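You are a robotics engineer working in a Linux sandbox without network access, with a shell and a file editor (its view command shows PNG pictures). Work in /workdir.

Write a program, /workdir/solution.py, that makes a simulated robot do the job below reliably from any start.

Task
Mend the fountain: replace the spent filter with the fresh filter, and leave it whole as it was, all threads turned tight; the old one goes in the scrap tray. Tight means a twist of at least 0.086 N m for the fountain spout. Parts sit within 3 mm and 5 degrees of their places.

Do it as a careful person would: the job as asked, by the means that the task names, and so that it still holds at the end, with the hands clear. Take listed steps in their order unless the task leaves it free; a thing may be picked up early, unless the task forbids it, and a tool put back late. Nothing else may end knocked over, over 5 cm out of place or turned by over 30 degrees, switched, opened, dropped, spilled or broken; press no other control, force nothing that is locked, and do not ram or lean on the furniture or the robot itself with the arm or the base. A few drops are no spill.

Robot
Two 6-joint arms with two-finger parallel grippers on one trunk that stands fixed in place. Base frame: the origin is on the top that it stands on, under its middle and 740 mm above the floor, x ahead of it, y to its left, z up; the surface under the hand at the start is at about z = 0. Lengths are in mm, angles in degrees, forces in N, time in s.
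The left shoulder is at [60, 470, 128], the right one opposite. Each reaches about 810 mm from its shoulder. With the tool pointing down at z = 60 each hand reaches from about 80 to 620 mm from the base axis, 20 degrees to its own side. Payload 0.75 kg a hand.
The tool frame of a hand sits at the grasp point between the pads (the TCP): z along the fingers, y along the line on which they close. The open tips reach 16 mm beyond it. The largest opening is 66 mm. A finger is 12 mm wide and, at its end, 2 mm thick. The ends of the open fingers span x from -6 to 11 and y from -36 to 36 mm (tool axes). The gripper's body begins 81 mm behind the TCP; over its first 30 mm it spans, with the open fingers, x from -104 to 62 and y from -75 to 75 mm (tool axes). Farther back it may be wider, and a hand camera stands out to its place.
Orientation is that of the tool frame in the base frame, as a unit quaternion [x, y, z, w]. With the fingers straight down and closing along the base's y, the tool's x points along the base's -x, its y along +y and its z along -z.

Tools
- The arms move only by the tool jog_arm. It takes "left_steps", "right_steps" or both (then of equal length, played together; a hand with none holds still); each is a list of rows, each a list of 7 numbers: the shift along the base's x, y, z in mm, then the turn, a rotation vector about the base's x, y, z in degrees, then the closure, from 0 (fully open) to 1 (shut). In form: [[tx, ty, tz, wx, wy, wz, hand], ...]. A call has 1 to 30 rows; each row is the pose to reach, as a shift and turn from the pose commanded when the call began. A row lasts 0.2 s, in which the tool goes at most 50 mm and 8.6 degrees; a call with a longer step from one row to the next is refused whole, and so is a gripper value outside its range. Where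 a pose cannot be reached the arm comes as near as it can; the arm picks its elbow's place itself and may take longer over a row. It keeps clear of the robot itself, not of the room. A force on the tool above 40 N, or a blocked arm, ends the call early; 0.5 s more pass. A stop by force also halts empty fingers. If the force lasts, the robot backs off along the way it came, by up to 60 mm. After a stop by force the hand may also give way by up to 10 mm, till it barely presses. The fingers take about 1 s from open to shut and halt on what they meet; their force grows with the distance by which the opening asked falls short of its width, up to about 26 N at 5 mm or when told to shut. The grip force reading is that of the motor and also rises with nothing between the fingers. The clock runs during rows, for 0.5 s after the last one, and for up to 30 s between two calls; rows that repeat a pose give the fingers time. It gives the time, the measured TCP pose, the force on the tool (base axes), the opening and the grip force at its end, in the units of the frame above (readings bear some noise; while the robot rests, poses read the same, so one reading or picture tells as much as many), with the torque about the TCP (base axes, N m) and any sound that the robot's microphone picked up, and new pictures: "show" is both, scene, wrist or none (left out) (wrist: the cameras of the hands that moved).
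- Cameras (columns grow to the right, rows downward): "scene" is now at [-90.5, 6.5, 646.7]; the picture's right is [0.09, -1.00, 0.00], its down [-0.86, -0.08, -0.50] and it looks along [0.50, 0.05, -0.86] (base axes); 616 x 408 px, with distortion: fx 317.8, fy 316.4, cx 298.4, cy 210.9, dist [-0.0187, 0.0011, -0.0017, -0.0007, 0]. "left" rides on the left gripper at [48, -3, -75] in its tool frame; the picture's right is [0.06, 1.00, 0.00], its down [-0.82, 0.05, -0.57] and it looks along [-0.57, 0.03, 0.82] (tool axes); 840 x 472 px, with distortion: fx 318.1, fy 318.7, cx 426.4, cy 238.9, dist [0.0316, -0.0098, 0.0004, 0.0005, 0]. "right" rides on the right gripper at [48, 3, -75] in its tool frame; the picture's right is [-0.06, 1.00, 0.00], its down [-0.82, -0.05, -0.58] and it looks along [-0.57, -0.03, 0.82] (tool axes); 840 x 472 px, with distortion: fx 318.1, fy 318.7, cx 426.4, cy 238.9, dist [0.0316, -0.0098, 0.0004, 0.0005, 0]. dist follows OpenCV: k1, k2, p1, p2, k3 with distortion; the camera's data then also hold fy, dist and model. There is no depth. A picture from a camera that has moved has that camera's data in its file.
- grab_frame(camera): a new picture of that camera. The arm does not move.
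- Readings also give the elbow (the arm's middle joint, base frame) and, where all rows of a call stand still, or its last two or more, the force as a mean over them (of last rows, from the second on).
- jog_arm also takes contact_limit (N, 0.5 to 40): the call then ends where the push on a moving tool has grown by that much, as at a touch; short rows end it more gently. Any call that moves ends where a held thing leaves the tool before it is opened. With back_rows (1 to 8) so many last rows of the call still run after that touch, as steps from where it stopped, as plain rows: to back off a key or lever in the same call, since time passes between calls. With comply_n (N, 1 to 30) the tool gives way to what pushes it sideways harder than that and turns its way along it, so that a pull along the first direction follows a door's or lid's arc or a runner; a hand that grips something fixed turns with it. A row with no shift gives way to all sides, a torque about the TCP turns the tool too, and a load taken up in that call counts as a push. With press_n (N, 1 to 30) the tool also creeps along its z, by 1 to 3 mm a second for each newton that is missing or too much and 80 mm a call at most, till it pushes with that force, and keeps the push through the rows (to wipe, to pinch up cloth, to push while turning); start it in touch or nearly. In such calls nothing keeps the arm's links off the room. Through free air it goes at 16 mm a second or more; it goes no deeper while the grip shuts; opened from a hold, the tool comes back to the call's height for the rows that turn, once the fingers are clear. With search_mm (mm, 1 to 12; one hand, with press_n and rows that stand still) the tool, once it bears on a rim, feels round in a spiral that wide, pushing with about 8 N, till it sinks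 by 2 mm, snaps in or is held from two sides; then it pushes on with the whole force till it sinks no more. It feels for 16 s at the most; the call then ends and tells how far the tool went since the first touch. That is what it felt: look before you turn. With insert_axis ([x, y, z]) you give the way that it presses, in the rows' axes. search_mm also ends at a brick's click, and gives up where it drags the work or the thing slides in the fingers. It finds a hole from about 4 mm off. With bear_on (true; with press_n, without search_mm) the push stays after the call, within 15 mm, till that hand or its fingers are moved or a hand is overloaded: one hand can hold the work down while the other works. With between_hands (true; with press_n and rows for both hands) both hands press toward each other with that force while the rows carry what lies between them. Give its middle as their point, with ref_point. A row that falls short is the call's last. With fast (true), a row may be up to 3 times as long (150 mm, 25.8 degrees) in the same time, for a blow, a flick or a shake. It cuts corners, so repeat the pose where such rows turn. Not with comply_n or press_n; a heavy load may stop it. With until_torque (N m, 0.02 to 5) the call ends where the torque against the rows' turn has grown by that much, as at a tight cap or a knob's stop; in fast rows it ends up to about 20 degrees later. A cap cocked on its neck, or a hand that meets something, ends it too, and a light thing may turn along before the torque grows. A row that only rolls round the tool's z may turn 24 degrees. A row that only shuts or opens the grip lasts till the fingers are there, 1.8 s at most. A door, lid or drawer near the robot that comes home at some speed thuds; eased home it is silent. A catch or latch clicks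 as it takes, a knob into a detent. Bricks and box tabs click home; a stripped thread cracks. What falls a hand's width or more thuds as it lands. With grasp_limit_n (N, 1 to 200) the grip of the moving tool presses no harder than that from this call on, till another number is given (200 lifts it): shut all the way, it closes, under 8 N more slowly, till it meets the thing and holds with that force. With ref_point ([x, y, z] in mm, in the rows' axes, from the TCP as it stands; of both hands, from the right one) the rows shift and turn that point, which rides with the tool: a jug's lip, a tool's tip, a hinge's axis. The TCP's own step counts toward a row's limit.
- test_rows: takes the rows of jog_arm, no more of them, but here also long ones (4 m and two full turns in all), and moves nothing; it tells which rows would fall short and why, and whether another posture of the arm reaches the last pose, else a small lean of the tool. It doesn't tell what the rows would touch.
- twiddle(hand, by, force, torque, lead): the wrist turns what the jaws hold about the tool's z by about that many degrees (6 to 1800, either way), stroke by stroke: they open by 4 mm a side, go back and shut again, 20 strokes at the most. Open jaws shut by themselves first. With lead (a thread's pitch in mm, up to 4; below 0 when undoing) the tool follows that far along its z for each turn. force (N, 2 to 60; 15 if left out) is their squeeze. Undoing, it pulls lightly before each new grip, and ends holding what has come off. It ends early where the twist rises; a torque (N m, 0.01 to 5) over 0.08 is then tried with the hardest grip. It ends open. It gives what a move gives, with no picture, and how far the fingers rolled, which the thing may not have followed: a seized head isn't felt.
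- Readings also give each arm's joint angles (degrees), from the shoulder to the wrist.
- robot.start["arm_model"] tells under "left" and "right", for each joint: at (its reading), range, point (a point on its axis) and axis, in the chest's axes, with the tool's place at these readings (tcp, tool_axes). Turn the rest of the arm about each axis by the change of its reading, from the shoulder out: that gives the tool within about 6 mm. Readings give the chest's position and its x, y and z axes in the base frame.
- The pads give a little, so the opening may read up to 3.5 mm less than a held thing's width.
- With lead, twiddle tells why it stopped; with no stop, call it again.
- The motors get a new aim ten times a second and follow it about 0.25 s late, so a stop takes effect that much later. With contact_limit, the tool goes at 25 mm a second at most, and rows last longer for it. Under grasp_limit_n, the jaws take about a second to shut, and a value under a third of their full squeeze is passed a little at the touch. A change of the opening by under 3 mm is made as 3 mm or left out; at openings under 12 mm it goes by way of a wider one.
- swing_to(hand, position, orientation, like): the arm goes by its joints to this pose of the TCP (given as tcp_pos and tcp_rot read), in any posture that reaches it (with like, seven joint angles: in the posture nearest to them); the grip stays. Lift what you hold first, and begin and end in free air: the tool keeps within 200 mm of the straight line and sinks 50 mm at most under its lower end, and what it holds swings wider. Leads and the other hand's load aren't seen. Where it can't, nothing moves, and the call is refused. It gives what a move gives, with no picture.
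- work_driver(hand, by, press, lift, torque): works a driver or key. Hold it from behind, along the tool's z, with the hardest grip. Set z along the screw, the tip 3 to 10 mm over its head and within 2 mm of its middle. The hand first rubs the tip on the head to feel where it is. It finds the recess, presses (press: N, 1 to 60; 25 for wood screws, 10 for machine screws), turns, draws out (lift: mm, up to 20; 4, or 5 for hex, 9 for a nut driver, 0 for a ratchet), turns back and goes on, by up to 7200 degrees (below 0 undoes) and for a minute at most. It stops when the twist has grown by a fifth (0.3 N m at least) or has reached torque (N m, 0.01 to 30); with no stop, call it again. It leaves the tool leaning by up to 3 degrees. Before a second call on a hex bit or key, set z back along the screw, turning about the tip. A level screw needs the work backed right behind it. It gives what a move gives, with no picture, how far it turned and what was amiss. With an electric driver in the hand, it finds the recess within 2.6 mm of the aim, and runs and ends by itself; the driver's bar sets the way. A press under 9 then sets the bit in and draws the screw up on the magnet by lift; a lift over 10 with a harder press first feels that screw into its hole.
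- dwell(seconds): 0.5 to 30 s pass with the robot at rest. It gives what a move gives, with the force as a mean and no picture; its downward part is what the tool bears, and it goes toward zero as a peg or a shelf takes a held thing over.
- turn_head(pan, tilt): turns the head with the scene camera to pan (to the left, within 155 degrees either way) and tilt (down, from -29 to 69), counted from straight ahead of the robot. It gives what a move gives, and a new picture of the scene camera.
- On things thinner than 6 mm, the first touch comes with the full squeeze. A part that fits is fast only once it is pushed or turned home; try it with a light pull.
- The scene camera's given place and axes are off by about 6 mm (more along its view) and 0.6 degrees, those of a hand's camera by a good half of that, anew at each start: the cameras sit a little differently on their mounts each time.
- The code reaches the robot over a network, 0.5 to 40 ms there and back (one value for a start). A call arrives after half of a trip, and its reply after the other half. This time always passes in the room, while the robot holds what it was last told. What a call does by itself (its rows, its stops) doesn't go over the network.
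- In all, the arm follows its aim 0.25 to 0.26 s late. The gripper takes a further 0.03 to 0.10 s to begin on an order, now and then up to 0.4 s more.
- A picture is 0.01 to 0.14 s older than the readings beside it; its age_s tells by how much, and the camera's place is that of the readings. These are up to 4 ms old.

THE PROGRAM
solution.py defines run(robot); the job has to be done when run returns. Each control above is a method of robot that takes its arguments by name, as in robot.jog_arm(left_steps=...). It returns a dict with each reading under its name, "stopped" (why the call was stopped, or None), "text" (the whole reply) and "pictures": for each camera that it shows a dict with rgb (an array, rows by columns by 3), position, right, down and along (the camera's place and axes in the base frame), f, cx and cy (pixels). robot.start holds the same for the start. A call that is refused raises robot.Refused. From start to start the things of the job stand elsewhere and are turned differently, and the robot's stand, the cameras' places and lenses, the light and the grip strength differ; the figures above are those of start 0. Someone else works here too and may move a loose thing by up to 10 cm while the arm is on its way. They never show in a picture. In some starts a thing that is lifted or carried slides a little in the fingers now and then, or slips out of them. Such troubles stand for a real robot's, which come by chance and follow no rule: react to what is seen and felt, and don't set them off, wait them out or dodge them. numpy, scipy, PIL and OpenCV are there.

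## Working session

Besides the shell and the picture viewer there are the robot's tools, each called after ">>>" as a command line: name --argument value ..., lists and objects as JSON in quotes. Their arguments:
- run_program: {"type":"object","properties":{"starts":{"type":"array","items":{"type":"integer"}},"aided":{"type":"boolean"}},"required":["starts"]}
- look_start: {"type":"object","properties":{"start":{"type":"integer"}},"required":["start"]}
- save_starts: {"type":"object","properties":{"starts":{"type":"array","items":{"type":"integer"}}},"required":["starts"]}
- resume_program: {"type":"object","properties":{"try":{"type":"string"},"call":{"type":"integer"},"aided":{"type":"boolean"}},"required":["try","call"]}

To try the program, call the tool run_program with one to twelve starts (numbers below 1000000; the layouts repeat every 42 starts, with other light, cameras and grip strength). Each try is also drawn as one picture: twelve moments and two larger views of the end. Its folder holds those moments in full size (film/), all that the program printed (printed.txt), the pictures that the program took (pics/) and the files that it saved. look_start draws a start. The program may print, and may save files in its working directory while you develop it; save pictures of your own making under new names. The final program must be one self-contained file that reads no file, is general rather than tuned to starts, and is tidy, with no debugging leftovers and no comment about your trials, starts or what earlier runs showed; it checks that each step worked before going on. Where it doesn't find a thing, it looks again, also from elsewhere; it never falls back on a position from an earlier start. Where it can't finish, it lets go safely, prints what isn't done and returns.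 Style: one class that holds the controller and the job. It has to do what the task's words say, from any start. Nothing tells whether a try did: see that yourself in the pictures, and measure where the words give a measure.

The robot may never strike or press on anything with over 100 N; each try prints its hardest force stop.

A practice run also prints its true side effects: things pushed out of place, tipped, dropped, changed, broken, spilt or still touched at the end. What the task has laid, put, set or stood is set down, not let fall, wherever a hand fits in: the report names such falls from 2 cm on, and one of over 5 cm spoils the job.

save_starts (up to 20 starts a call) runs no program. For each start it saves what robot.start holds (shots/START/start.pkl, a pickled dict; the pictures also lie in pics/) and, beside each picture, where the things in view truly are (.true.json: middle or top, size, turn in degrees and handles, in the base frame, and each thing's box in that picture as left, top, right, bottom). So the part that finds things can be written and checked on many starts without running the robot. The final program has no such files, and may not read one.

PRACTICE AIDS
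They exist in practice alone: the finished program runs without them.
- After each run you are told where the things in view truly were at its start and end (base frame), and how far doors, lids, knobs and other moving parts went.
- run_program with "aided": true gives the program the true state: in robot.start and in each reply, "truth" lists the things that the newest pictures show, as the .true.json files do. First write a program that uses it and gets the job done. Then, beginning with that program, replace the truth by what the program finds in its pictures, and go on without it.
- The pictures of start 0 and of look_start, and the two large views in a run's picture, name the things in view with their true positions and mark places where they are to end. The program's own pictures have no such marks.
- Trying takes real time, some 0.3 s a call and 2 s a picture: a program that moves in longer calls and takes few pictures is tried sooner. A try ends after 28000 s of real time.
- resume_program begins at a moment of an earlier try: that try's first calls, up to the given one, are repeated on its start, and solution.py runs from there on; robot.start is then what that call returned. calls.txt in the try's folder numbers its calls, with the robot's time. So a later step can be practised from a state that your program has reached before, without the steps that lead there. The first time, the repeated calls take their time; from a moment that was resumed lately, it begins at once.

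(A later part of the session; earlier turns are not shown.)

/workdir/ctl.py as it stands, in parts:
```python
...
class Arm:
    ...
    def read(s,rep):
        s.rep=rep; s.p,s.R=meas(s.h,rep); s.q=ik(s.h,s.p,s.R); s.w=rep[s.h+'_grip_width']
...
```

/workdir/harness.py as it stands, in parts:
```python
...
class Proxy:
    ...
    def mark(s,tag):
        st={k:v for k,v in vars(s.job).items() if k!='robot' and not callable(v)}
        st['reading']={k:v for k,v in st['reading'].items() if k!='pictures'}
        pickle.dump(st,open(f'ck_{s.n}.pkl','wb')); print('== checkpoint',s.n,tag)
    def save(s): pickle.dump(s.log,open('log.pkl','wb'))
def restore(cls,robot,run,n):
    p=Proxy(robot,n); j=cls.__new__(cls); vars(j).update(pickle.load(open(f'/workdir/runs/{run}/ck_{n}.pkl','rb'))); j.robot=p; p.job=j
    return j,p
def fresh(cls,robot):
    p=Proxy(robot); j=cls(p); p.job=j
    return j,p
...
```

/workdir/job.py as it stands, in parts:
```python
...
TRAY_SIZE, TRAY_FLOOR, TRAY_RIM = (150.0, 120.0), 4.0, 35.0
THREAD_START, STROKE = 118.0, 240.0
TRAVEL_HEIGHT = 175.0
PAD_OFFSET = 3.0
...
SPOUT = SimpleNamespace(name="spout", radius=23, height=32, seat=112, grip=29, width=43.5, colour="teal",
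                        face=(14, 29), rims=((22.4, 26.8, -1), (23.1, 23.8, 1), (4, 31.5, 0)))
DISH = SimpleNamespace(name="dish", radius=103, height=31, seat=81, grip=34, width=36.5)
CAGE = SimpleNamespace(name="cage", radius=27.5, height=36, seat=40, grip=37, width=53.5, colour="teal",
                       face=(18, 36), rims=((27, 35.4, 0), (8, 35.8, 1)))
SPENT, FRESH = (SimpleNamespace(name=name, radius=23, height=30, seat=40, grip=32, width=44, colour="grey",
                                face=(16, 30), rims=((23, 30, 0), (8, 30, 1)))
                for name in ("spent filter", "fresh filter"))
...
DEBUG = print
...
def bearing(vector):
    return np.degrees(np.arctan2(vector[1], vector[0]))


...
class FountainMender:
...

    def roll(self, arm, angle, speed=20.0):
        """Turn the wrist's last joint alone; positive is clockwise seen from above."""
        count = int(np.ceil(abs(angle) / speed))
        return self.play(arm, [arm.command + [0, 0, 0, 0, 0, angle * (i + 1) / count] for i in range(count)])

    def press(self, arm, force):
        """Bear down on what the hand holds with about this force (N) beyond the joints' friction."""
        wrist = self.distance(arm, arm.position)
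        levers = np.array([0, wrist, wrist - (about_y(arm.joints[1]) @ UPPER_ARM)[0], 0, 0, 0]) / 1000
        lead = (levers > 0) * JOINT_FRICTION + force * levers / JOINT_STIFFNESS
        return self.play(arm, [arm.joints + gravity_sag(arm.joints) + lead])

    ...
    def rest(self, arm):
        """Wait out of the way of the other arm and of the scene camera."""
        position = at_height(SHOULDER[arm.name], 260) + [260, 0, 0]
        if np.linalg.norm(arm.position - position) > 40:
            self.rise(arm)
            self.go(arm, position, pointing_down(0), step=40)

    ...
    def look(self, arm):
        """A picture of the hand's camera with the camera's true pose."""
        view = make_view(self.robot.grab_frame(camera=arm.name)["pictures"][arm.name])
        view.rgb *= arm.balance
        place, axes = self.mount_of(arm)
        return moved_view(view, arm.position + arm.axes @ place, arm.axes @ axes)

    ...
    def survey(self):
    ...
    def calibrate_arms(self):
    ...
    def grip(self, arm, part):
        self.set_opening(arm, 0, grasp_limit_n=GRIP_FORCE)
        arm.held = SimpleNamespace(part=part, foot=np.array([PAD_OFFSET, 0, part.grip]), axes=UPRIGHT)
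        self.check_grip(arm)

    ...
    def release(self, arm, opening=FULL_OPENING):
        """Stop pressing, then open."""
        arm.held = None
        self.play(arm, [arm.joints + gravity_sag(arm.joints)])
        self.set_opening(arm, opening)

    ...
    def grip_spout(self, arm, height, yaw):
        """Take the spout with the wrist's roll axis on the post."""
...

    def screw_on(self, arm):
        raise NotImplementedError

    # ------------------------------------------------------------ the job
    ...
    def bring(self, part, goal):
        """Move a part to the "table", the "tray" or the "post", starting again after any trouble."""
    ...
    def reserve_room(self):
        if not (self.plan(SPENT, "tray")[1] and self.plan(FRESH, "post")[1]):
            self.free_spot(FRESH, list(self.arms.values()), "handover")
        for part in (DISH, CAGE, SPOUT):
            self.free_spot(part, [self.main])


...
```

```bash
cd /workdir && cat harness.py && echo ------- && cat dev_full.py && echo ------ && cat solution.py && echo ----- && cat mont.py lay.py && ls runs
```

```text
"""dev only: logging robot proxy + checkpoints"""
import pickle, os, sys, numpy as np, copy
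np.set_printoptions(suppress=True,linewidth=220,precision=2)
class Proxy:
    def __init__(s,robot,n0=0):
        s._r=robot; s.start=robot.start; s.Refused=robot.Refused; s.n=n0; s.log=[]; s.truth={}; s.job=None; s.verbose=0
        s._t(robot.start)
    def _t(s,rep):
        for t in rep.get('truth',[]) or []: s.truth[t['name']]=t
    def __getattr__(s,name):
        f=getattr(s._r,name)
        def call(**k):
            rep=f(**k); s.n+=1; s._t(rep)
            st=None
            if s.job is not None and rep.get('pictures'):
                st={h:copy.deepcopy(a) for h,a in s.job.arms.items()}
            s.log.append((s.n,name,k,rep,st))
            ex=[l for l in rep['text'].split('\n') if not l.startswith(('clock','left','right','chest','head','taken'))]
            if ex: print('   !!',s.n,name,ex)
            return rep
        return call
    def T(s,*names):
        for n,t in s.truth.items():
            if any(x in n for x in names) and 'centre' in t: print('     T',n,t['centre'],'yaw',t['yaw'],'tilt',t['tilt'],t['foot_top_z'])
    def mark(s,tag):
        st={k:v for k,v in vars(s.job).items() if k!='robot' and not callable(v)}
        st['reading']={k:v for k,v in st['reading'].items() if k!='pictures'}
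        pickle.dump(st,open(f'ck_{s.n}.pkl','wb')); print('== checkpoint',s.n,tag)
    def save(s): pickle.dump(s.log,open('log.pkl','wb'))
def restore(cls,robot,run,n):
    p=Proxy(robot,n); j=cls.__new__(cls); vars(j).update(pickle.load(open(f'/workdir/runs/{run}/ck_{n}.pkl','rb'))); j.robot=p; p.job=j
    return j,p
def fresh(cls,robot):
    p=Proxy(robot); j=cls(p); p.job=j
    return j,p
def view_of(entry,hand=None):
    import job
    n,name,k,rep,st=entry; cam=hand or list(rep['pictures'])[0]; v=job.make_view(rep['pictures'][cam])
    if cam=='scene': return v
    a=st[cam]; v=job.moved_view(v,a.position+a.axes@(a.mount[0]+a.mount_shift),a.axes@a.mount_turn@a.mount[1]); v.arm=a
    return v
def pics(run):
    return {e[0]:e for e in pickle.load(open(f'/workdir/runs/{run}/log.pkl','rb')) if e[3].get('pictures')}
-------
import sys; sys.path.insert(0,'/workdir')
from job import *
import harness, traceback
def run(robot):
    j,p=harness.fresh(FountainMender,robot)
    def stop(arm): p.mark('spout on thread'); p.T('spout','dish','basin','cage','filter'); raise SystemError
    j.screw_on=stop
    try:
        j.survey(); print(j.fountain,j.tray,j.places); j.calibrate_arms(); j.reserve_room(); print(j.spots); p.mark('cal')
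        for part,goal in ((SPOUT,'table'),(DISH,'table'),(CAGE,'table'),(SPENT,'tray'),(FRESH,'post'),(CAGE,'post'),(DISH,'post'),(SPOUT,'post')):
            j.bring(part,goal); p.mark(part.name+' '+goal); p.T(part.name,'basin')
    except SystemError: pass
    except Exception: traceback.print_exc(file=sys.stdout)
    finally: p.save()
------
import sys; sys.path.insert(0,'/workdir')
from job import *
import harness, traceback
def run(robot):
    j,p=harness.restore(FountainMender,robot,'020_start0',435)
    try:
        a=j.arms['left']; j.press(a,5)
        def show(tag,pic=True):
            if pic: j.look(a)
            T=p.truth; print(tag,'J6 %.1f lead %.2f tw %.3f'%(a.joints[5],a.command[5]-a.joints[5],a.twist),a.position,j.reading['left_contact_force'],a.width,*((T['fountain spout']['yaw'],T['fountain basin']['yaw'],T['fountain basin']['centre'],T['fountain spout']['foot_top_z'][0]) if pic else ()))
        show('pressed')
        for k in range(4): j.roll(a,50,15); show(k,k==3)
        for k in range(24): j.roll(a,3,3); show(k,k%3==2)
    except Exception: traceback.print_exc(file=sys.stdout)
    finally: p.save()
-----
import sys, glob
from PIL import Image, ImageDraw
# usage: mont.py out cols scale files...
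out,cols,sc=sys.argv[1],int(sys.argv[2]),float(sys.argv[3])
fs=sys.argv[4:]
ims=[Image.open(f).convert('RGB') for f in fs]
w=int(max(i.width for i in ims)*sc);h=int(max(i.height for i in ims)*sc)
rows=(len(ims)+cols-1)//cols
G=Image.new('RGB',(w*cols,h*rows))
for k,(f,i) in enumerate(zip(fs,ims)):
    i=i.resize((int(i.width*sc),int(i.height*sc)),Image.LANCZOS)
    ImageDraw.Draw(i).text((3,i.height-12),'/'.join([f.split('/')[-3] if f.count('/')>1 else '',f.split('/')[-1]]),fill=(255,255,0))
    G.paste(i,((k%cols)*w,(k//cols)*h))
G.save(out)
import json,glob,numpy as np
from job import *
def truth(n):
    T={}
    for f in glob.glob(f'/workdir/shots/{n}/pics/*.true.json'):
        for t in json.load(open(f))['things']: T[t['name']]=t
    return T
if __name__=='__main__':
  for n in range(11,42):
    T=truth(n)
    d=lambda k,h: int(np.linalg.norm(np.array(T[k]['centre'][:2])-SHOULDER[h][:2])) if k in T else -1
    c=lambda k: [int(x) for x in T[k]['centre'][:2]] if k in T else None
    print(n,c('drinking dish'),d('drinking dish','left'),d('drinking dish','right'),'|',c('scrap tray'),d('scrap tray','left'),'|',c('fresh filter'),d('fresh filter','left'),d('fresh filter','right'),'|',c('leaflet'))
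002_start1
005_start0
006_start0
007_start0
008_start0
009_start0
009_start6
009_start9
010_start0
011_start0
011_start40
011_start6
011_start9
012_start0
012_start40
012_start6
012_start9
013_start0
014_start0
015_start0
016_start0
017_start0
018_start0
019_start0
020_start0
021_start0
```

```bash
cd /workdir && cat runs/020_start0/printed.txt | tail -60; echo; cat runs/021_start0/printed.txt | tail -40; ls runs/021_start0; cat runs/017_start0/printed.txt | tail -90
```

```text
after [247.37  27.18 117.26] -0.09325412766841946 [246.23  27.1  143.04]
     T fountain basin [256.0, 31.0, 61.0] yaw -77.0 tilt 0 [0.0, 123.0]
     T fountain spout [256.0, 31.0, 133.0] yaw 154.0 tilt 0 [117.0, 149.0]
h 117.44921664579876 43.5 [246.91  27.07 145.96]
after [247.38  27.47 115.85] -0.1427185854469248 [246.91  27.18 144.56]
     T fountain basin [256.0, 31.0, 61.0] yaw -78.0 tilt 0 [0.0, 123.0]
     T fountain spout [256.0, 31.0, 132.0] yaw -86.0 tilt 0 [115.0, 148.0]
h 116.20598362106158 43.7 [246.62  27.38 144.34]
after [247.17  28.24 114.99] -0.04572891318427108 [246.62  27.98 143.33]
     T fountain basin [256.0, 32.0, 62.0] yaw -79.0 tilt 0 [0.0, 123.0]
     T fountain spout [256.0, 32.0, 130.0] yaw 35.0 tilt 0 [114.0, 147.0]
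h 114.54366347555676 43.5 [247.4   29.15 141.85]
after [246.28  29.85 113.52] -0.07836114998168245 [245.21  29.56 140.78]
     T fountain basin [255.0, 34.0, 62.0] yaw -80.0 tilt 0 [0.0, 124.0]
     T fountain spout [255.0, 33.0, 129.0] yaw 155.0 tilt 0 [113.0, 145.0]
h 113.39095987282822 43.5 [246.4   30.95 141.7 ]
== checkpoint 435 4 strokes

pressed J6 -118.9 lead 0.05 tw -0.034 [246.29  30.95 141.61] [2.6, -4.0, 9.2] 43.5 155.0 -80.0 [255.0, 34.0, 61.0] 113.0
0 J6 -69.2 lead 0.34 tw -0.115 [246.61  30.54 141.18] [1.9, -4.4, 9.0] 43.5
1 J6 -19.2 lead 0.41 tw -0.099 [246.42  29.95 140.98] [-0.3, 1.0, 4.2] 43.5
2 J6 29.8 lead 1.42 tw -0.542 [246.1   31.64 139.01] [1.6, -3.9, 7.3] 43.0
3 J6 80.6 lead 0.59 tw -0.216 [251.05  34.19 135.69] [1.7, -1.2, 4.2] 42.0 18.0 -81.0 [255.0, 34.0, 61.0] 112.0
0 J6 83.1 lead 1.05 tw -0.577 [251.15  34.38 135.6 ] [-0.1, 5.0, -1.1] 41.8
1 J6 85.8 lead 1.42 tw -0.575 [252.24  34.26 135.41] [1.7, -0.2, 2.4] 41.7
2 J6 89.1 lead 1.06 tw -0.479 [252.94  34.28 135.27] [-0.3, 4.4, 0.4] 41.7 17.0 -82.0 [254.0, 34.0, 61.0] 112.0
3 J6 92.1 lead 1.11 tw -0.491 [253.65  34.19 135.35] [4.7, -3.8, 5.0] 41.5
4 J6 95.3 lead 0.84 tw -0.507 [253.24  33.75 135.33] [4.0, -5.9, 5.6] 41.0
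5 J6 98.1 lead 1.08 tw -0.515 [253.44  33.56 135.3 ] [1.2, 1.3, -0.4] 40.6 15.0 -84.0 [252.0, 34.0, 61.0] 112.0
6 J6 100.8 lead 1.38 tw -0.572 [253.46  33.27 135.18] [3.2, -2.2, -0.1] 40.5
7 J6 103.8 lead 1.35 tw -0.603 [253.76  32.97 135.08] [3.3, -3.5, 1.3] 40.1
8 J6 107.5 lead 0.69 tw -0.250 [254.07  32.18 135.35] [1.5, -0.6, 0.0] 39.4 13.0 -86.0 [250.0, 34.0, 61.0] 112.0
9 J6 110.3 lead 0.84 tw -0.149 [253.87  32.08 135.46] [-0.1, 1.6, -0.8] 38.8
10 J6 112.9 lead 1.25 tw -0.419 [253.48  32.08 135.16] [2.6, -4.2, 1.6] 38.2
11 J6 116.7 lead 0.44 tw -0.325 [253.9   31.28 134.93] [4.3, -6.0, 1.5] 37.4 12.0 -87.0 [246.0, 35.0, 61.0] 112.0
12 J6 119.2 lead 0.94 tw -0.306 [253.59  31.19 136.13] [4.6, -7.7, 4.8] 36.6
13 J6 122.4 lead 0.82 tw -0.364 [253.6   30.69 136.54] [3.2, -5.7, 1.4] 35.7
14 J6 125.2 lead 0.99 tw -0.386 [254.01  30.21 136.99] [4.8, -9.4, 4.5] 34.9 10.0 -89.0 [244.0, 36.0, 63.0] 113.0
15 J6 128.7 lead 0.51 tw -0.273 [254.81  29.99 137.49] [5.1, -9.3, 4.6] 33.2
16 J6 131.4 lead 0.76 tw -0.307 [255.2   30.11 138.18] [7.4, -12.2, 7.0] 31.6
17 J6 134.4 lead 0.82 tw -0.289 [255.31  30.11 138.55] [4.9, -5.8, 2.9] 30.4 10.0 -89.0 [244.0, 38.0, 64.0] 114.0
18 J6 137.6 lead 0.58 tw -0.261 [255.71  29.72 139.53] [4.6, -5.9, 3.4] 28.2
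19 J6 140.4 lead 0.77 tw -0.268 [255.81  29.73 140.01] [6.0, -8.8, 5.5] 26.5
20 J6 143.7 lead 0.45 tw -0.206 [255.82  29.43 140.68] [4.1, -4.1, 4.9] 24.8 10.0 -89.0 [244.0, 40.0, 66.0] 114.0
21 J6 146.8 lead 0.40 tw -0.115 [255.61  29.12 141.21] [7.3, -9.8, 6.5] 22.6
22 J6 150.0 lead 0.19 tw -0.228 [255.53  28.53 141.57] [5.3, -7.1, 5.8] 20.2
23 J6 152.6 lead 0.56 tw -0.150 [255.23  28.64 142.47] [6.6, -9.2, 6.9] 18.5 10.0 -89.0 [244.0, 42.0, 67.0] 115.0
calls.txt
film
film.png
log.pkl
pics
printed.txt
solution.py
[243.42  26.25   0.  ] namespace(foot=array([260., 394.,   4.]), yaw=80) {'fresh filter': array([ 282.62, -300.14,    0.  ])}
left 8 [243.51  21.87   0.  ] 0.3910931091542341 [ 0.78 -0.31  0.02 -2.96  2.18 -1.14] [-3.59 -0.87  0.23] [ 44.54  -5.   -74.37]
right 8 [243.73  30.3    0.  ] 2.1638914904208626 [ 3.78  0.06  0.31 -4.16 -3.96 -2.61] [ 2.    3.35 -5.64] [ 50.22   5.26 -80.66]
{'dish': (array([108., 216.,   0.]), 103), 'cage': (array([332., 224.,   0.]), 27.5), 'spout': (array([444., 200.,   0.]), 23)}
== checkpoint 61 cal
stroke 0 114.04093295061794 42.7
stroke 1 115.45910599541062 43.7
stroke 2 116.67802886290744 44.2
stroke 3 117.94418820389083 44.4
stroke 4 119.24494525998595 44.0
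set down spout 2.0764592289809656
== checkpoint 159 spout table
     T fountain basin [256.0, 31.0, 61.0] yaw -77.0 tilt 0 [0.0, 123.0]
     T fountain spout [453.0, 201.0, 16.0] yaw -40.0 tilt 0 [0.0, 32.0]
set down dish -1.8504228259748317
== checkpoint 187 dish table
     T fountain basin [256.0, 31.0, 61.0] yaw -77.0 tilt 0 [0.0, 123.0]
     T drinking dish [85.0, 193.0, 16.0] yaw -97.0 tilt 0 [0.0, 31.0]
set down cage 1.3278511682795937
== checkpoint 215 cage table
     T fountain basin [256.0, 31.0, 61.0] yaw -77.0 tilt 0 [0.0, 123.0]
     T filter cage [341.0, 227.0, 18.0] yaw -53.0 tilt 0 [0.0, 36.0]
tray [264. 376.   4.] 80 14.166195038108278
set down spent filter 4.503741301218728
== checkpoint 247 spent filter tray
     T fountain basin [256.0, 31.0, 61.0] yaw -77.0 tilt 0 [0.0, 123.0]
     T spent filter [273.0, 379.0, 19.0] yaw -21.0 tilt 0 [4.0, 34.0]
over post fresh filter [  0.45  -0.   130.08] [ 0.78  0.09 30.21] [2.06 0.28]
entered [ -0.25   0.86 109.37]
seated fresh filter 39.89180057760696
== checkpoint 283 fresh filter post
     T fountain basin [256.0, 31.0, 61.0] yaw -77.0 tilt 0 [0.0, 123.0]
     T fresh filter [256.0, 31.0, 55.0] yaw -34.0 tilt 0 [40.0, 70.0]
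over post cage [  0.78  -0.7  128.05] [ 2.96 -0.05 36.67] [ 0.04 -0.09]
over post cage [  0.34   0.14 128.12] [ 3.07 -0.05 36.65] [-0.12 -0.11]
entered [ -0.52   1.99 111.47]
seated cage 40.261959728877606
== checkpoint 326 cage post
     T fountain basin [256.0, 31.0, 61.0] yaw -77.0 tilt 0 [0.0, 123.0]
     T filter cage [256.0, 29.0, 58.0] yaw -78.0 tilt 0 [40.0, 76.0]
over post dish [  0.09   0.61 120.17] [ 1.99 -0.21 33.61] [-0.02 -0.01]
entered [  0.81  -0.6  105.46]
seated dish 80.81325992617519
post [247.52  26.32  80.86] (array([247.13,  26.89,  -0.13]), np.float64(0.64))
== checkpoint 360 dish post
     T fountain basin [256.0, 31.0, 61.0] yaw -77.0 tilt 0 [0.0, 123.0]
     T drinking dish [257.0, 30.0, 97.0] yaw -78.0 tilt 0 [81.0, 112.0]
over post spout [ -0.4   -0.53 128.1 ] [ 1.36 -0.27 25.6 ] [-0.48  0.3 ]
seated spout 118.68057242233193
== checkpoint 385 spout on thread
     T fountain basin [256.0, 31.0, 61.0] yaw -77.0 tilt 0 [0.0, 123.0]
     T fresh filter [257.0, 30.0, 55.0] yaw -34.0 tilt 0 [40.0, 70.0]
     T drinking dish [257.0, 30.0, 97.0] yaw -78.0 tilt 0 [81.0, 112.0]
     T fountain spout [256.0, 31.0, 134.0] yaw 33.0 tilt 0 [118.0, 150.0]
     T filter cage [256.0, 29.0, 58.0] yaw -78.0 tilt 0 [40.0, 76.0]
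     T spent filter [273.0, 379.0, 19.0] yaw -21.0 tilt 0 [4.0, 34.0]
```

```bash
cd /workdir && cat > solution.py <<'EOF'
import sys; sys.path.insert(0,'/workdir')
from job import *
import harness, traceback
def run(robot):
    j,p=harness.restore(FountainMender,robot,'020_start0',435)
    try:
        a=j.arms['left']; j.press(a,4)
        def show(tag,pic=True):
            if pic: j.look(a)
            T=p.truth; print(tag,'J6 %.1f lead %.2f tw %.3f'%(a.joints[5],a.command[5]-a.joints[5],a.twist),a.position,a.width,*((T['fountain spout']['yaw'],T['fountain basin']['yaw'],T['fountain basin']['centre'],T['fountain spout']['foot_top_z'][0]) if pic else ()))
        show('pressed')
        for k in range(2): j.roll(a,50,15); show(k,k==1)
        for k in range(40):
            j.roll(a,1.5,3); show(k,a.twist<-0.2)
            if a.twist<-0.36: break
        j.release(a,60); show('released')
        j.grip(a,SPOUT); j.press(a,4); show('regripped')
        for k in range(24):
            j.roll(a,-0.5 if k<12 else -2,3); show(k,k%6==5)
    except Exception: traceback.print_exc(file=sys.stdout)
    finally: p.save()
EOF
```

```text
(no output)
```

>>> resume_program --try "020_start0" --call 435 --aided true

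```text
start 0: the program ran to its end; ended at 531 s after 64 calls; force stops 0; side effects: fn spout is still touched; picture: runs/022_start0/film.png
truly, at the start (base frame, mm): fountain basin middle [253.0, 26.0, 61.0], turned -81.0 degrees; fresh filter middle [285.0, -296.0, 15.0], turned -64.0 degrees; drinking dish middle [253.0, 26.0, 97.0], turned -81.0 degrees; fountain spout middle [253.0, 26.0, 128.0], turned -81.0 degrees; scrap top [271.0, 380.0, 4.0], turned -100.0 degrees; scrap tray middle [271.0, 380.0, 18.0], turned -100.0 degrees; leaflet middle [527.0, -119.0, 133.0], turned -90.0 degrees
truly, at the end (base frame, mm): fountain basin middle [255.0, 34.0, 61.0], turned -80.0 degrees; drinking dish middle [256.0, 34.0, 97.0], turned -81.0 degrees; fountain spout middle [255.0, 34.0, 128.0], turned 52.0 degrees; spent filter middle [273.0, 379.0, 19.0], turned -21.0 degrees; scrap top [271.0, 380.0, 4.0], turned -100.0 degrees; leaflet middle [527.0, -119.0, 133.0], turned -90.0 degrees; scrap tray middle [271.0, 380.0, 18.0], turned -100.0 degrees
 lead 0.15 tw -0.123 [246.41  29.94 140.81] 43.5
12 J6 0.4 lead 0.30 tw -0.103 [246.32  29.95 140.8 ] 43.5
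13 J6 1.8 lead 0.34 tw -0.092 [246.32  29.95 140.79] 43.5
14 J6 3.4 lead 0.31 tw -0.113 [246.32  29.94 140.8 ] 43.5
15 J6 4.7 lead 0.45 tw -0.142 [246.32  29.95 140.79] 43.5
16 J6 6.4 lead 0.31 tw -0.076 [246.32  29.95 140.79] 43.5
17 J6 7.7 lead 0.46 tw -0.129 [246.22  29.96 140.68] 43.5
18 J6 9.2 lead 0.44 tw -0.158 [246.22  29.94 140.7 ] 43.5
19 J6 10.6 lead 0.62 tw -0.299 [246.22  29.94 140.7 ] 43.4 25.0 -80.0 [255.0, 34.0, 61.0] 112.0
20 J6 12.1 lead 0.62 tw -0.357 [246.22  29.95 140.69] 43.4 24.0 -80.0 [255.0, 34.0, 61.0] 112.0
21 J6 13.4 lead 0.80 tw -0.450 [246.22  29.95 140.69] 43.4 22.0 -80.0 [255.0, 34.0, 61.0] 112.0
released J6 13.4 lead -0.03 tw -0.034 [246.11  30.04 140.82] 60.4 22.0 -80.0 [255.0, 34.0, 61.0] 112.0
regripped J6 13.4 lead 0.00 tw -0.018 [246.11  30.55 140.8 ] 43.5 22.0 -80.0 [255.0, 34.0, 61.0] 112.0
0 J6 13.4 lead -0.50 tw 0.187 [246.11  30.55 140.8 ] 43.5
1 J6 13.2 lead -0.84 tw 0.361 [246.11  30.55 140.8 ] 43.5
2 J6 12.9 lead -1.01 tw 0.350 [246.11  30.55 140.8 ] 43.5
3 J6 12.1 lead -0.68 tw 0.321 [246.11  30.55 140.8 ] 43.5
4 J6 11.6 lead -0.69 tw 0.263 [246.11  30.55 140.8 ] 43.5
5 J6 11.3 lead -0.90 tw 0.271 [246.1   30.54 140.83] 43.5 24.0 -80.0 [255.0, 34.0, 61.0] 112.0
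6 J6 10.5 lead -0.63 tw 0.217 [246.11  30.55 140.8 ] 43.5
7 J6 10.0 lead -0.60 tw 0.201 [246.1   30.54 140.81] 43.5
8 J6 9.4 lead -0.56 tw 0.170 [246.1   30.54 140.84] 43.5
9 J6 8.9 lead -0.48 tw 0.132 [246.1   30.54 140.84] 43.5
10 J6 8.1 lead -0.21 tw 0.122 [246.1   30.55 140.71] 43.5
11 J6 7.9 lead -0.54 tw 0.108 [246.1   30.55 140.71] 43.5 28.0 -80.0 [255.0, 34.0, 61.0] 112.0
12 J6 5.7 lead -0.32 tw 0.095 [246.1   30.55 140.71] 43.4
13 J6 4.1 lead -0.71 tw 0.110 [246.1   30.54 140.72] 43.4
14 J6 1.9 lead -0.52 tw 0.090 [246.11  30.55 140.7 ] 43.4
15 J6 -0.4 lead -0.28 tw 0.088 [246.11  30.56 140.8 ] 43.4
16 J6 -1.9 lead -0.76 tw 0.103 [246.1   30.55 140.81] 43.4
17 J6 -4.2 lead -0.44 tw 0.098 [246.11  30.56 140.79] 43.4 40.0 -80.0 [255.0, 34.0, 61.0] 112.0
18 J6 -6.3 lead -0.30 tw 0.128 [246.11  30.56 140.8 ] 43.4
19 J6 -8.3 lead -0.28 tw 0.080 [246.11  30.56 140.78] 43.4
20 J6 -10.1 lead -0.52 tw 0.106 [246.12  30.56 140.76] 43.4
21 J6 -12.0 lead -0.60 tw 0.091 [246.12  30.56 140.77] 43.4
22 J6 -14.3 lead -0.32 tw 0.099 [246.11  30.55 140.79] 43.4
23 J6 -16.2 lead -0.40 tw 0.084 [246.11  30.55 140.8 ] 43.4 52.0 -80.0 [255.0, 34.0, 61.0] 112.0
```

```bash
cd /workdir
python - <<'EOF'
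import re
s=open('job.py').read()
s=s.replace('''    def screw_on(self, arm):
        raise NotImplementedError
''','''    def turn_in(self, arm, turned):
        """One stroke, in small steps where the thread's end is near; gives the twist once it is tight."""
        self.press(arm, THREAD_PRESS)
        coarse = np.clip(THREAD_TURN - 40 - turned, 0, STROKE)
        if coarse and not self.roll(arm, coarse, 15, until_torque=TIGHT_TWIST):
            coarse = STROKE - 30
        twists = []
        for _ in np.arange(coarse, STROKE, 1.5):
            self.roll(arm, 1.5)
            twists.append(-arm.twist)
            net = np.array(twists[-2:]) - (np.median(twists[:-2]) if len(twists) > 6 else 0.15)
            if len(net) == 2 and net.min() > 0.1 and net.mean() > TIGHT_TWIST:
                DEBUG("twists", np.round(twists[-8:], 2), "after", turned + coarse + 1.5 * len(twists))
                return net.mean()
        return None

    def screw_on(self, arm):
        yaw = bearing(-arm.axes[:, 0])
        for stroke in range(8):
            twist = self.turn_in(arm, stroke * STROKE)
            if twist:
                return
            self.release(arm, 60.0)
            self.roll(arm, -STROKE)
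            height = self.grip_spout(arm, THREAD_START - (stroke + 1) * STROKE / 180, yaw)
            DEBUG("stroke", stroke, height, arm.width)
        raise RuntimeError("the spout does not get tight")
''')
s=s.replace('''    def roll(self, arm, angle, speed=20.0):''','''    def roll(self, arm, angle, speed=20.0, **options):''')
s=s.replace('''angle * (i + 1) / count] for i in range(count)])''','''angle * (i + 1) / count] for i in range(count)],
                         **options)''')
s=s.replace('''THREAD_START, STROKE = 118.0, 240.0
''','''THREAD_START, THREAD_TURN, THREAD_PRESS, STROKE = 118.0, 1080.0, 4.0, 240.0
TIGHT_TWIST = 0.18
''')
open('job.py','w').write(s)
EOF
cat > dev_full.py <<'EOF'
import sys; sys.path.insert(0,'/workdir')
from job import *
import harness, traceback
def run(robot):
    j,p=harness.fresh(FountainMender,robot)
    try:
        j.survey(); print(j.fountain,j.tray,j.places); j.calibrate_arms(); j.reserve_room(); print(j.spots); p.mark('cal')
        for part,goal in ((SPOUT,'table'),(DISH,'table'),(CAGE,'table'),(SPENT,'tray'),(FRESH,'post'),(CAGE,'post'),(DISH,'post'),(SPOUT,'post')):
            j.bring(part,goal); p.mark(part.name+' '+goal); p.T(part.name,'basin')
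        for a in j.arms.values(): j.rest(a)
        print('FINISHED')
    except Exception as e:
        open('tb.txt','w').write(traceback.format_exc()); print('FAILED at',p.n,repr(e)[:200],[f.name for f in traceback.extract_tb(e.__traceback__)][1:])
    finally: p.save()
EOF
cp dev_full.py solution.py
```

```text
(no output)
```

>>> run_program --starts '[1,2,3,4,5,6]' --aided true

```text
start 1: the program ran to its end; ended at 170 s after 98 calls; force stops 0; side effects: fn dish is still touched; picture: runs/023_start1/film.png
truly, at the start (base frame, mm): fountain basin middle [167.0, -4.0, 61.0], turned -86.0 degrees; fresh filter middle [300.0, -168.0, 15.0], turned -25.0 degrees; drinking dish middle [167.0, -4.0, 97.0], turned -86.0 degrees; fountain spout middle [167.0, -4.0, 128.0], turned -86.0 degrees; scrap top [160.0, 259.0, 4.0], turned -123.0 degrees; leaflet middle [489.0, -140.0, 133.0], turned -90.0 degrees; scrap tray middle [160.0, 259.0, 18.0], turned -123.0 degrees
truly, at the end (base frame, mm): fountain basin middle [315.0, -321.0, 61.0], turned 113.0 degrees; fresh filter middle [403.0, -241.0, 15.0], turned 49.0 degrees; drinking dish middle [315.0, -320.0, 97.0], turned 113.0 degrees; fountain spout middle [315.0, -321.0, 133.0], turned -14.0 degrees; scrap top [160.0, 259.0, 4.0], turned -123.0 degrees; leaflet middle [515.0, -137.0, 133.0], turned -86.0 degrees; scrap tray middle [160.0, 259.0, 18.0], turned -123.0 degrees
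[164.82 -12.43   0.  ] namespace(foot=array([157.33, 256.  ,   4.  ]), yaw=55) {'fresh filter': array([ 303.29, -180.56,    0.  ])}
right 8 [166.74  -4.8    0.  ] 0.5292807782356695 [ 0.35 -0.45 -0.3  -0.96 -0.2   0.39] [ 1.31  0.61 -0.83] [ 48.63   3.18 -75.94]
left 8 [166.83  -5.49   0.  ] 0.42362022983065367 [-0.11  0.09 -0.12 -1.59 -0.87  1.8 ] [0.74 1.29 4.63] [ 47.63  -1.63 -69.9 ]
{'dish': (array([ 148., -240.,    0.]), 103), 'cage': (array([  -4., -136.,    0.]), 27.5), 'spout': (array([ 316., -320.,    0.]), 23)}
== checkpoint 45 cal
stroke 0 114.46027955006213 43.6
stroke 1 115.44638335038286 43.6
stroke 2 117.0004169508732 43.6
stroke 3 118.19893221164668 43.2
   !! 98 jog_arm ['stopped in row 5 (right hand): the held thing left the tool; the commanded pose is now the measured one']
TROUBLE the spout is not in the fingers
FAILED at 98 RuntimeError('the spout is not in the fingers') ['bring', 'park', 'set_down', 'go', 'check_grip']

start 2: the program ran to its end; ended at 169 s after 99 calls; force stops 0; side effects: fn scrap tipped; fn scrap on the floor; fn dish is still touched; picture: runs/023_start2/film.png
truly, at the start (base frame, mm): fountain basin middle [228.0, 40.0, 61.0], turned -142.0 degrees; fresh filter middle [211.0, -144.0, 15.0], turned 12.0 degrees; drinking dish middle [228.0, 40.0, 97.0], turned -142.0 degrees; fountain spout middle [228.0, 40.0, 128.0], turned -142.0 degrees; scrap top [269.0, 324.0, 4.0], turned -122.0 degrees; scrap tray middle [269.0, 324.0, 18.0], turned -122.0 degrees; leaflet middle [502.0, 119.0, 133.0], turned -94.0 degrees
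truly, at the end (base frame, mm): fountain basin middle [302.0, 500.0, 61.0], turned 174.0 degrees; fresh filter middle [211.0, -144.0, 15.0], turned 12.0 degrees; drinking dish middle [302.0, 500.0, 97.0], turned 173.0 degrees; fountain spout middle [302.0, 500.0, 133.0], turned 53.0 degrees; scrap top [375.0, 1642.0, -709.0], turned -87.0 degrees; leaflet middle [502.0, 119.0, 133.0], turned -94.0 degrees
[229.31  34.47   0.  ] namespace(foot=array([274., 320.,   4.]), yaw=60) {'fresh filter': array([ 214.86, -145.55,    0.  ])}
left 8 [227.49  43.98   0.  ] 0.3924727418661073 [-0.3  -0.02  0.09  2.56  1.17  0.45] [ 3.85  5.98 -7.62] [ 51.15   1.89 -82.14]
right 8 [227.3   38.62   0.  ] 1.4550741129826585 [-1.43  0.17 -0.46  1.11  3.16 -1.74] [-0.15  2.72  0.77] [ 47.58   4.86 -74.08]
{'dish': (array([ 60., 216.,   0.]), 103), 'cage': (array([420., 440.,   0.]), 27.5), 'spout': (array([300., 504.,   0.]), 23)}
== checkpoint 45 cal
stroke 0 114.46989114398323 43.0
stroke 1 115.64993442064008 43.9
stroke 2 116.93989092977075 43.9
stroke 3 118.2470444385875 43.3
   !! 97 jog_arm ['heard: thud']
   !! 99 jog_arm ['heard: thud', 'stopped in row 5 (left hand): the held thing left the tool; the commanded pose is now the measured one']
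TROUBLE the spout is not in the fingers
FAILED at 99 RuntimeError('the spout is not in the fingers') ['bring', 'park', 'set_down', 'go', 'check_grip']

start 3: the program ran to its end; ended at 171 s after 98 calls; force stops 0; side effects: fn dish is still touched; picture: runs/023_start3/film.png
truly, at the start (base frame, mm): fountain basin middle [210.0, 17.0, 61.0], turned -66.0 degrees; fresh filter middle [289.0, -239.0, 15.0], turned 126.0 degrees; drinking dish middle [210.0, 17.0, 97.0], turned -66.0 degrees; fountain spout middle [210.0, 17.0, 128.0], turned -66.0 degrees; scrap top [259.0, 269.0, 4.0], turned -121.0 degrees; scrap tray middle [259.0, 269.0, 18.0], turned -121.0 degrees; leaflet middle [509.0, -171.0, 133.0], turned -98.0 degrees
truly, at the end (base frame, mm): fountain basin middle [79.0, 258.0, 61.0], turned 161.0 degrees; fresh filter middle [289.0, -239.0, 15.0], turned 126.0 degrees; drinking dish middle [80.0, 257.0, 97.0], turned 161.0 degrees; fountain spout middle [79.0, 258.0, 133.0], turned 34.0 degrees; scrap top [275.0, 289.0, 4.0], turned -129.0 degrees; scrap tray middle [275.0, 289.0, 18.0], turned -129.0 degrees; leaflet middle [509.0, -171.0, 133.0], turned -98.0 degrees
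[197.6    0.49   0.  ] namespace(foot=array([244., 246.,   4.]), yaw=60) {'fresh filter': array([ 282.99, -249.2 ,    0.  ])}
left 8 [198.31  12.66   0.  ] 0.5087914741434488 [-1.89  0.07  0.06  0.37 -0.71 -1.02] [-2.33 -0.44  1.86] [ 45.15  -4.35 -72.45]
right 8 [198.47  22.04   0.  ] 2.371015003081959 [ 1.46 -0.33  0.49  1.74 -2.01  1.14] [ 2.2   3.03 -2.45] [ 49.78   5.08 -77.45]
{'dish': (array([444., 176.,   0.]), 103), 'cage': (array([ 60., 144.,   0.]), 27.5), 'spout': (array([ 76., 256.,   0.]), 23)}
== checkpoint 45 cal
stroke 0 114.32261045105925 43.8
stroke 1 115.66524267978497 43.4
stroke 2 116.80563387225318 43.0
stroke 3 118.30978078587772 43.8
   !! 98 jog_arm ['stopped in row 5 (left hand): the held thing left the tool; the commanded pose is now the measured one']
TROUBLE the left arm was stopped: stopped in row 5 (left hand): the held thing left the tool; the commanded pose is now the measured one
FAILED at 98 RuntimeError('the left arm was stopped: stopped in row 5 (left hand): the held thing left the tool; the commanded pose is now the measured one') ['bring', 'park', 'set_down', 'go']

start 4: the program ran to its end; ended at 397 s after 248 calls; force stops 0; side effects: none; picture: runs/023_start4/film.png
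truly, at the start (base frame, mm): fountain basin middle [226.0, 42.0, 61.0], turned -79.0 degrees; fresh filter middle [341.0, -174.0, 15.0], turned 174.0 degrees; drinking dish middle [226.0, 42.0, 97.0], turned -79.0 degrees; fountain spout middle [226.0, 42.0, 128.0], turned -79.0 degrees; scrap top [257.0, 280.0, 4.0], turned -80.0 degrees; leaflet middle [510.0, -123.0, 133.0], turned -84.0 degrees; scrap tray middle [257.0, 280.0, 18.0], turned -80.0 degrees
truly, at the end (base frame, mm): fountain basin middle [226.0, 42.0, 61.0], turned -79.0 degrees; filter cage middle [227.0, 41.0, 58.0], turned -108.0 degrees; drinking dish middle [53.0, 205.0, 16.0], turned -102.0 degrees; fountain spout middle [421.0, 293.0, 16.0], turned -39.0 degrees; spent filter middle [257.0, 277.0, 19.0], turned -1.0 degrees; scrap top [257.0, 280.0, 4.0], turned -80.0 degrees; scrap tray middle [257.0, 280.0, 18.0], turned -80.0 degrees; leaflet middle [510.0, -123.0, 133.0], turned -84.0 degrees
[229.17  29.19   0.  ] namespace(foot=array([262., 268.,   4.]), yaw=100) {'fresh filter': array([ 348.55, -187.04,    0.  ])}
left 8 [229.2   40.27   0.  ] 0.43795728058496053 [-1.53 -0.11  0.03  1.82 -3.25  2.56] [ 4.2  -2.84  0.3 ] [ 53.11  -6.06 -74.3 ]
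right 8 [229.03  37.94   0.  ] 0.7659133980617252 [ 0.96  0.53 -0.33 -4.05  0.15 -3.58] [-3.65  2.53  5.93] [ 44.7    4.88 -69.1 ]
{'dish': (array([ 60., 208.,   0.]), 103), 'cage': (array([412., 176.,   0.]), 27.5), 'spout': (array([428., 288.,   0.]), 23)}
== checkpoint 45 cal
stroke 0 113.83424522687683 44.6
stroke 1 115.55802984548555 43.6
stroke 2 116.81546590971374 43.6
stroke 3 117.87156758856783 44.0
stroke 4 119.29233757721984 43.8
set down spout 1.4183068823450995
== checkpoint 110 spout table
     T fountain basin [226.0, 42.0, 61.0] yaw -79.0 tilt 0 [0.0, 123.0]
     T fountain spout [421.0, 293.0, 16.0] yaw -39.0 tilt 0 [0.0, 32.0]
set down dish -1.5726048378864022
== checkpoint 133 dish table
     T fountain basin [226.0, 42.0, 61.0] yaw -79.0 tilt 0 [0.0, 123.0]
     T drinking dish [53.0, 205.0, 16.0] yaw -101.0 tilt 0 [0.0, 31.0]
set down cage 1.1558127026918612
== checkpoint 155 cage table
     T fountain basin [226.0, 42.0, 61.0] yaw -79.0 tilt 0 [0.0, 123.0]
     T filter cage [407.0, 179.0, 18.0] yaw -65.0 tilt 0 [0.0, 36.0]
tray [264. 276.   4.] 100 3.6619391365816525
set down spent filter 3.38423240113287
== checkpoint 181 spent filter tray
     T fountain basin [226.0, 42.0, 61.0] yaw -79.0 tilt 0 [0.0, 123.0]
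     T spent filter [257.0, 277.0, 19.0] yaw -1.0 tilt 0 [4.0, 34.0]
over post fresh filter [  0.48  -0.05 127.02] [ 2.32  0.1  32.14] [ 0.51 -0.01]
entered [ -0.2    0.77 108.41]
seated fresh filter 39.46271481778241
== checkpoint 207 fresh filter post
     T fountain basin [226.0, 42.0, 61.0] yaw -79.0 tilt 0 [0.0, 123.0]
     T fresh filter [227.0, 43.0, 55.0] yaw -160.0 tilt 0 [40.0, 70.0]
over post cage [ -0.25  -0.2  128.46] [ 1.55 -0.13 37.18] [0.07 0.37]
entered [ -1.17   0.42 113.28]
seated cage 40.20144336464872
== checkpoint 238 cage post
     T fountain basin [226.0, 42.0, 61.0] yaw -79.0 tilt 0 [0.0, 123.0]
     T filter cage [227.0, 41.0, 58.0] yaw -108.0 tilt 0 [40.0, 76.0]
   !! 248 jog_arm ['stopped in row 7 (left hand): the held thing left the tool; the commanded pose is now the measured one']
TROUBLE the dish is not in the fingers
FAILED at 248 RuntimeError('the dish is not in the fingers') ['bring', 'take_from_table', 'rise', 'go', 'check_grip']

start 5: the program ran to its end; ended at 180 s after 107 calls; force stops 1, the hardest at 45 N; side effects: fn dish is still touched; picture: runs/023_start5/film.png
truly, at the start (base frame, mm): fountain basin middle [307.0, -57.0, 61.0], turned -87.0 degrees; fresh filter middle [341.0, -234.0, 15.0], turned 82.0 degrees; drinking dish middle [307.0, -57.0, 97.0], turned -87.0 degrees; fountain spout middle [307.0, -57.0, 128.0], turned -87.0 degrees; scrap top [288.0, 412.0, 4.0], turned -55.0 degrees; leaflet middle [580.0, 152.0, 133.0], turned -84.0 degrees; scrap tray middle [288.0, 412.0, 18.0], turned -55.0 degrees
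truly, at the end (base frame, mm): fountain basin middle [256.0, -297.0, 61.0], turned 134.0 degrees; fresh filter middle [374.0, -295.0, 15.0], turned 130.0 degrees; drinking dish middle [256.0, -296.0, 97.0], turned 134.0 degrees; fountain spout middle [256.0, -297.0, 133.0], turned 14.0 degrees; scrap top [288.0, 412.0, 4.0], turned -55.0 degrees; scrap tray middle [288.0, 412.0, 18.0], turned -55.0 degrees; leaflet middle [580.0, 152.0, 133.0], turned -84.0 degrees
[323.14 -62.56   0.  ] namespace(foot=array([314., 418.,   4.]), yaw=125) {'fresh filter': array([ 359.8 , -239.78,    0.  ])}
right 8 [321.62 -59.87   0.  ] 0.3890438495216713 [-1.94 -0.06 -0.26  2.75 -1.83  0.72] [-1.82  1.61  1.83] [ 45.98   4.02 -73.36]
left 8 [321.32 -52.93   0.  ] 1.780759105533185 [ 0.9   0.2  -0.17  0.75 -1.19 -0.17] [-6.34  0.81  6.28] [ 41.62  -3.43 -68.14]
{'handover': (array([148.,   8.,   0.]), 23), 'dish': (array([ 116., -176.,    0.]), 103), 'cage': (array([ 476., -240.,    0.]), 27.5), 'spout': (array([ 268., -296.,    0.]), 23)}
== checkpoint 44 cal
stroke 0 114.07946234295655 43.7
stroke 1 115.57386181587937 43.7
stroke 2 116.76869689610837 43.7
stroke 3 118.20855168022136 44.4
   !! 107 jog_arm ['stops so far: 1, the hardest at 45 N', 'stopped in row 5 (right hand): the force on the tool passed its limit at 45 N (the readings are from after the stop); the commanded pose is now the measured one']
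TROUBLE the right arm was stopped: stopped in row 5 (right hand): the force on the tool passed its limit at 45 N (the readings are from after the stop); the commanded pose is now the measured one
FAILED at 107 RuntimeError('the right arm was stopped: stopped in row 5 (right hand): the force on the tool passed its limit at 45 N (the readings are from after the stop); the commanded pose is now the measured on ['bring', 'park', 'set_down', 'go']

start 6: the program ran to its end; ended at 189 s after 114 calls; force stops 0; side effects: fn spout is still touched; picture: runs/023_start6/film.png
truly, at the start (base frame, mm): fountain basin middle [257.0, 3.0, 61.0], turned -35.0 degrees; fresh filter middle [349.0, -249.0, 15.0], turned 150.0 degrees; drinking dish middle [257.0, 3.0, 97.0], turned -35.0 degrees; fountain spout middle [257.0, 3.0, 128.0], turned -35.0 degrees; scrap top [333.0, 262.0, 4.0], turned -128.0 degrees; scrap tray middle [333.0, 262.0, 18.0], turned -128.0 degrees; leaflet middle [559.0, -75.0, 133.0], turned -88.0 degrees
truly, at the end (base frame, mm): fountain basin middle [46.0, -145.0, 61.0], turned -134.0 degrees; fresh filter middle [349.0, -249.0, 15.0], turned 150.0 degrees; drinking dish middle [46.0, -146.0, 97.0], turned -135.0 degrees; fountain spout middle [46.0, -146.0, 135.0], turned -122.0 degrees; scrap top [333.0, 262.0, 4.0], turned -128.0 degrees; scrap tray middle [333.0, 262.0, 18.0], turned -128.0 degrees
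[243.18  -2.41   0.  ] namespace(foot=array([322., 254.,   4.]), yaw=50) {'fresh filter': array([ 334.3 , -253.92,    0.  ])}
right 8 [248.26  12.65   0.  ] 0.5082841484796925 [ 0.89 -0.15  0.04  3.37 -1.99  3.31] [0.33 2.08 0.38] [ 48.81   4.43 -74.65]
left 8 [248.49  -4.67   0.  ] 4.330693671626989 [-1.22 -0.21  0.32 -2.17 -2.33  3.95] [ 5.27  1.98 -6.13] [ 53.94  -1.54 -80.48]
{'dish': (array([ 164., -208.,    0.]), 103), 'cage': (array([ 300., -344.,    0.]), 27.5), 'spout': (array([  -4., -136.,    0.]), 23)}
== checkpoint 45 cal
stroke 0 114.04045334501576 43.8
stroke 1 115.47910416095395 44.5
stroke 2 116.81783101045609 44.2
stroke 3 118.29989801986189 44.5
   !! 114 jog_arm ['stopped in row 5 (right hand): the held thing left the tool; the commanded pose is now the measured one']
TROUBLE the spout is not in the fingers
FAILED at 114 RuntimeError('the spout is not in the fingers') ['bring', 'park', 'set_down', 'go', 'check_grip']
```

```bash
cd /workdir && tail -12 runs/023_start4/calls.txt | cut -c1-220; ls runs/023_start4/pics | tail -12; python - <<'EOF'
import pickle,numpy as np
L=pickle.load(open('runs/023_start4/log.pkl','rb'))
for e in L[-12:]:
    r=e[3]
    print(e[0],e[1],r.get('left_tcp_pos'),r.get('left_grip_width'),r.get('left_gripper_force'),r.get('left_contact_force'),len(e[2].get('left_steps',[])))
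EOF
```

```text
237 380.2 s jog_arm
238 383.1 s jog_arm
239 386.2 s jog_arm
240 386.3 s grab_frame
241 387.7 s jog_arm
242 389.6 s jog_arm
243 391.1 s jog_arm
244 391.2 s grab_frame
245 392.8 s jog_arm
246 392.8 s grab_frame
247 395.2 s jog_arm
248 397.4 s jog_arm
261_left.json
261_left.png
267_left.json
267_left.png
269_left.json
269_left.png
278_left.json
278_left.png
282_left.json
282_left.png
284_left.json
284_left.png
237 jog_arm [232.4, 50.7, 77.0] 66.0 0.0 [-0.3, -2.0, 0.3] 1
238 jog_arm [232.3, 48.4, 174.6] 66.0 0.1 [0.5, -2.9, 0.3] 12
239 jog_arm [60.6, 216.8, 176.4] 66.0 0.1 [0.4, -1.6, 0.5] 13
240 grab_frame None None None None 0
241 jog_arm [59.7, 217.7, 174.8] 66.0 0.1 [0.6, -1.4, -0.5] 4
242 jog_arm [60.7, 214.8, 95.8] 66.0 0.1 [0.2, -1.0, -0.6] 7
243 jog_arm [60.8, 215.8, 60.9] 66.0 0.2 [0.6, -1.0, -1.1] 5
244 grab_frame None None None None 0
245 jog_arm [61.7, 215.7, 33.4] 66.0 0.0 [-0.3, 2.2, 0.4] 5
246 grab_frame None None None None 0
247 jog_arm [61.8, 215.6, 33.5] 37.0 12.3 [-0.2, 1.8, 0.9] 1
248 jog_arm [60.5, 214.9, 91.0] 13.8 0.1 [0.0, 2.9, 0.4] 8
```

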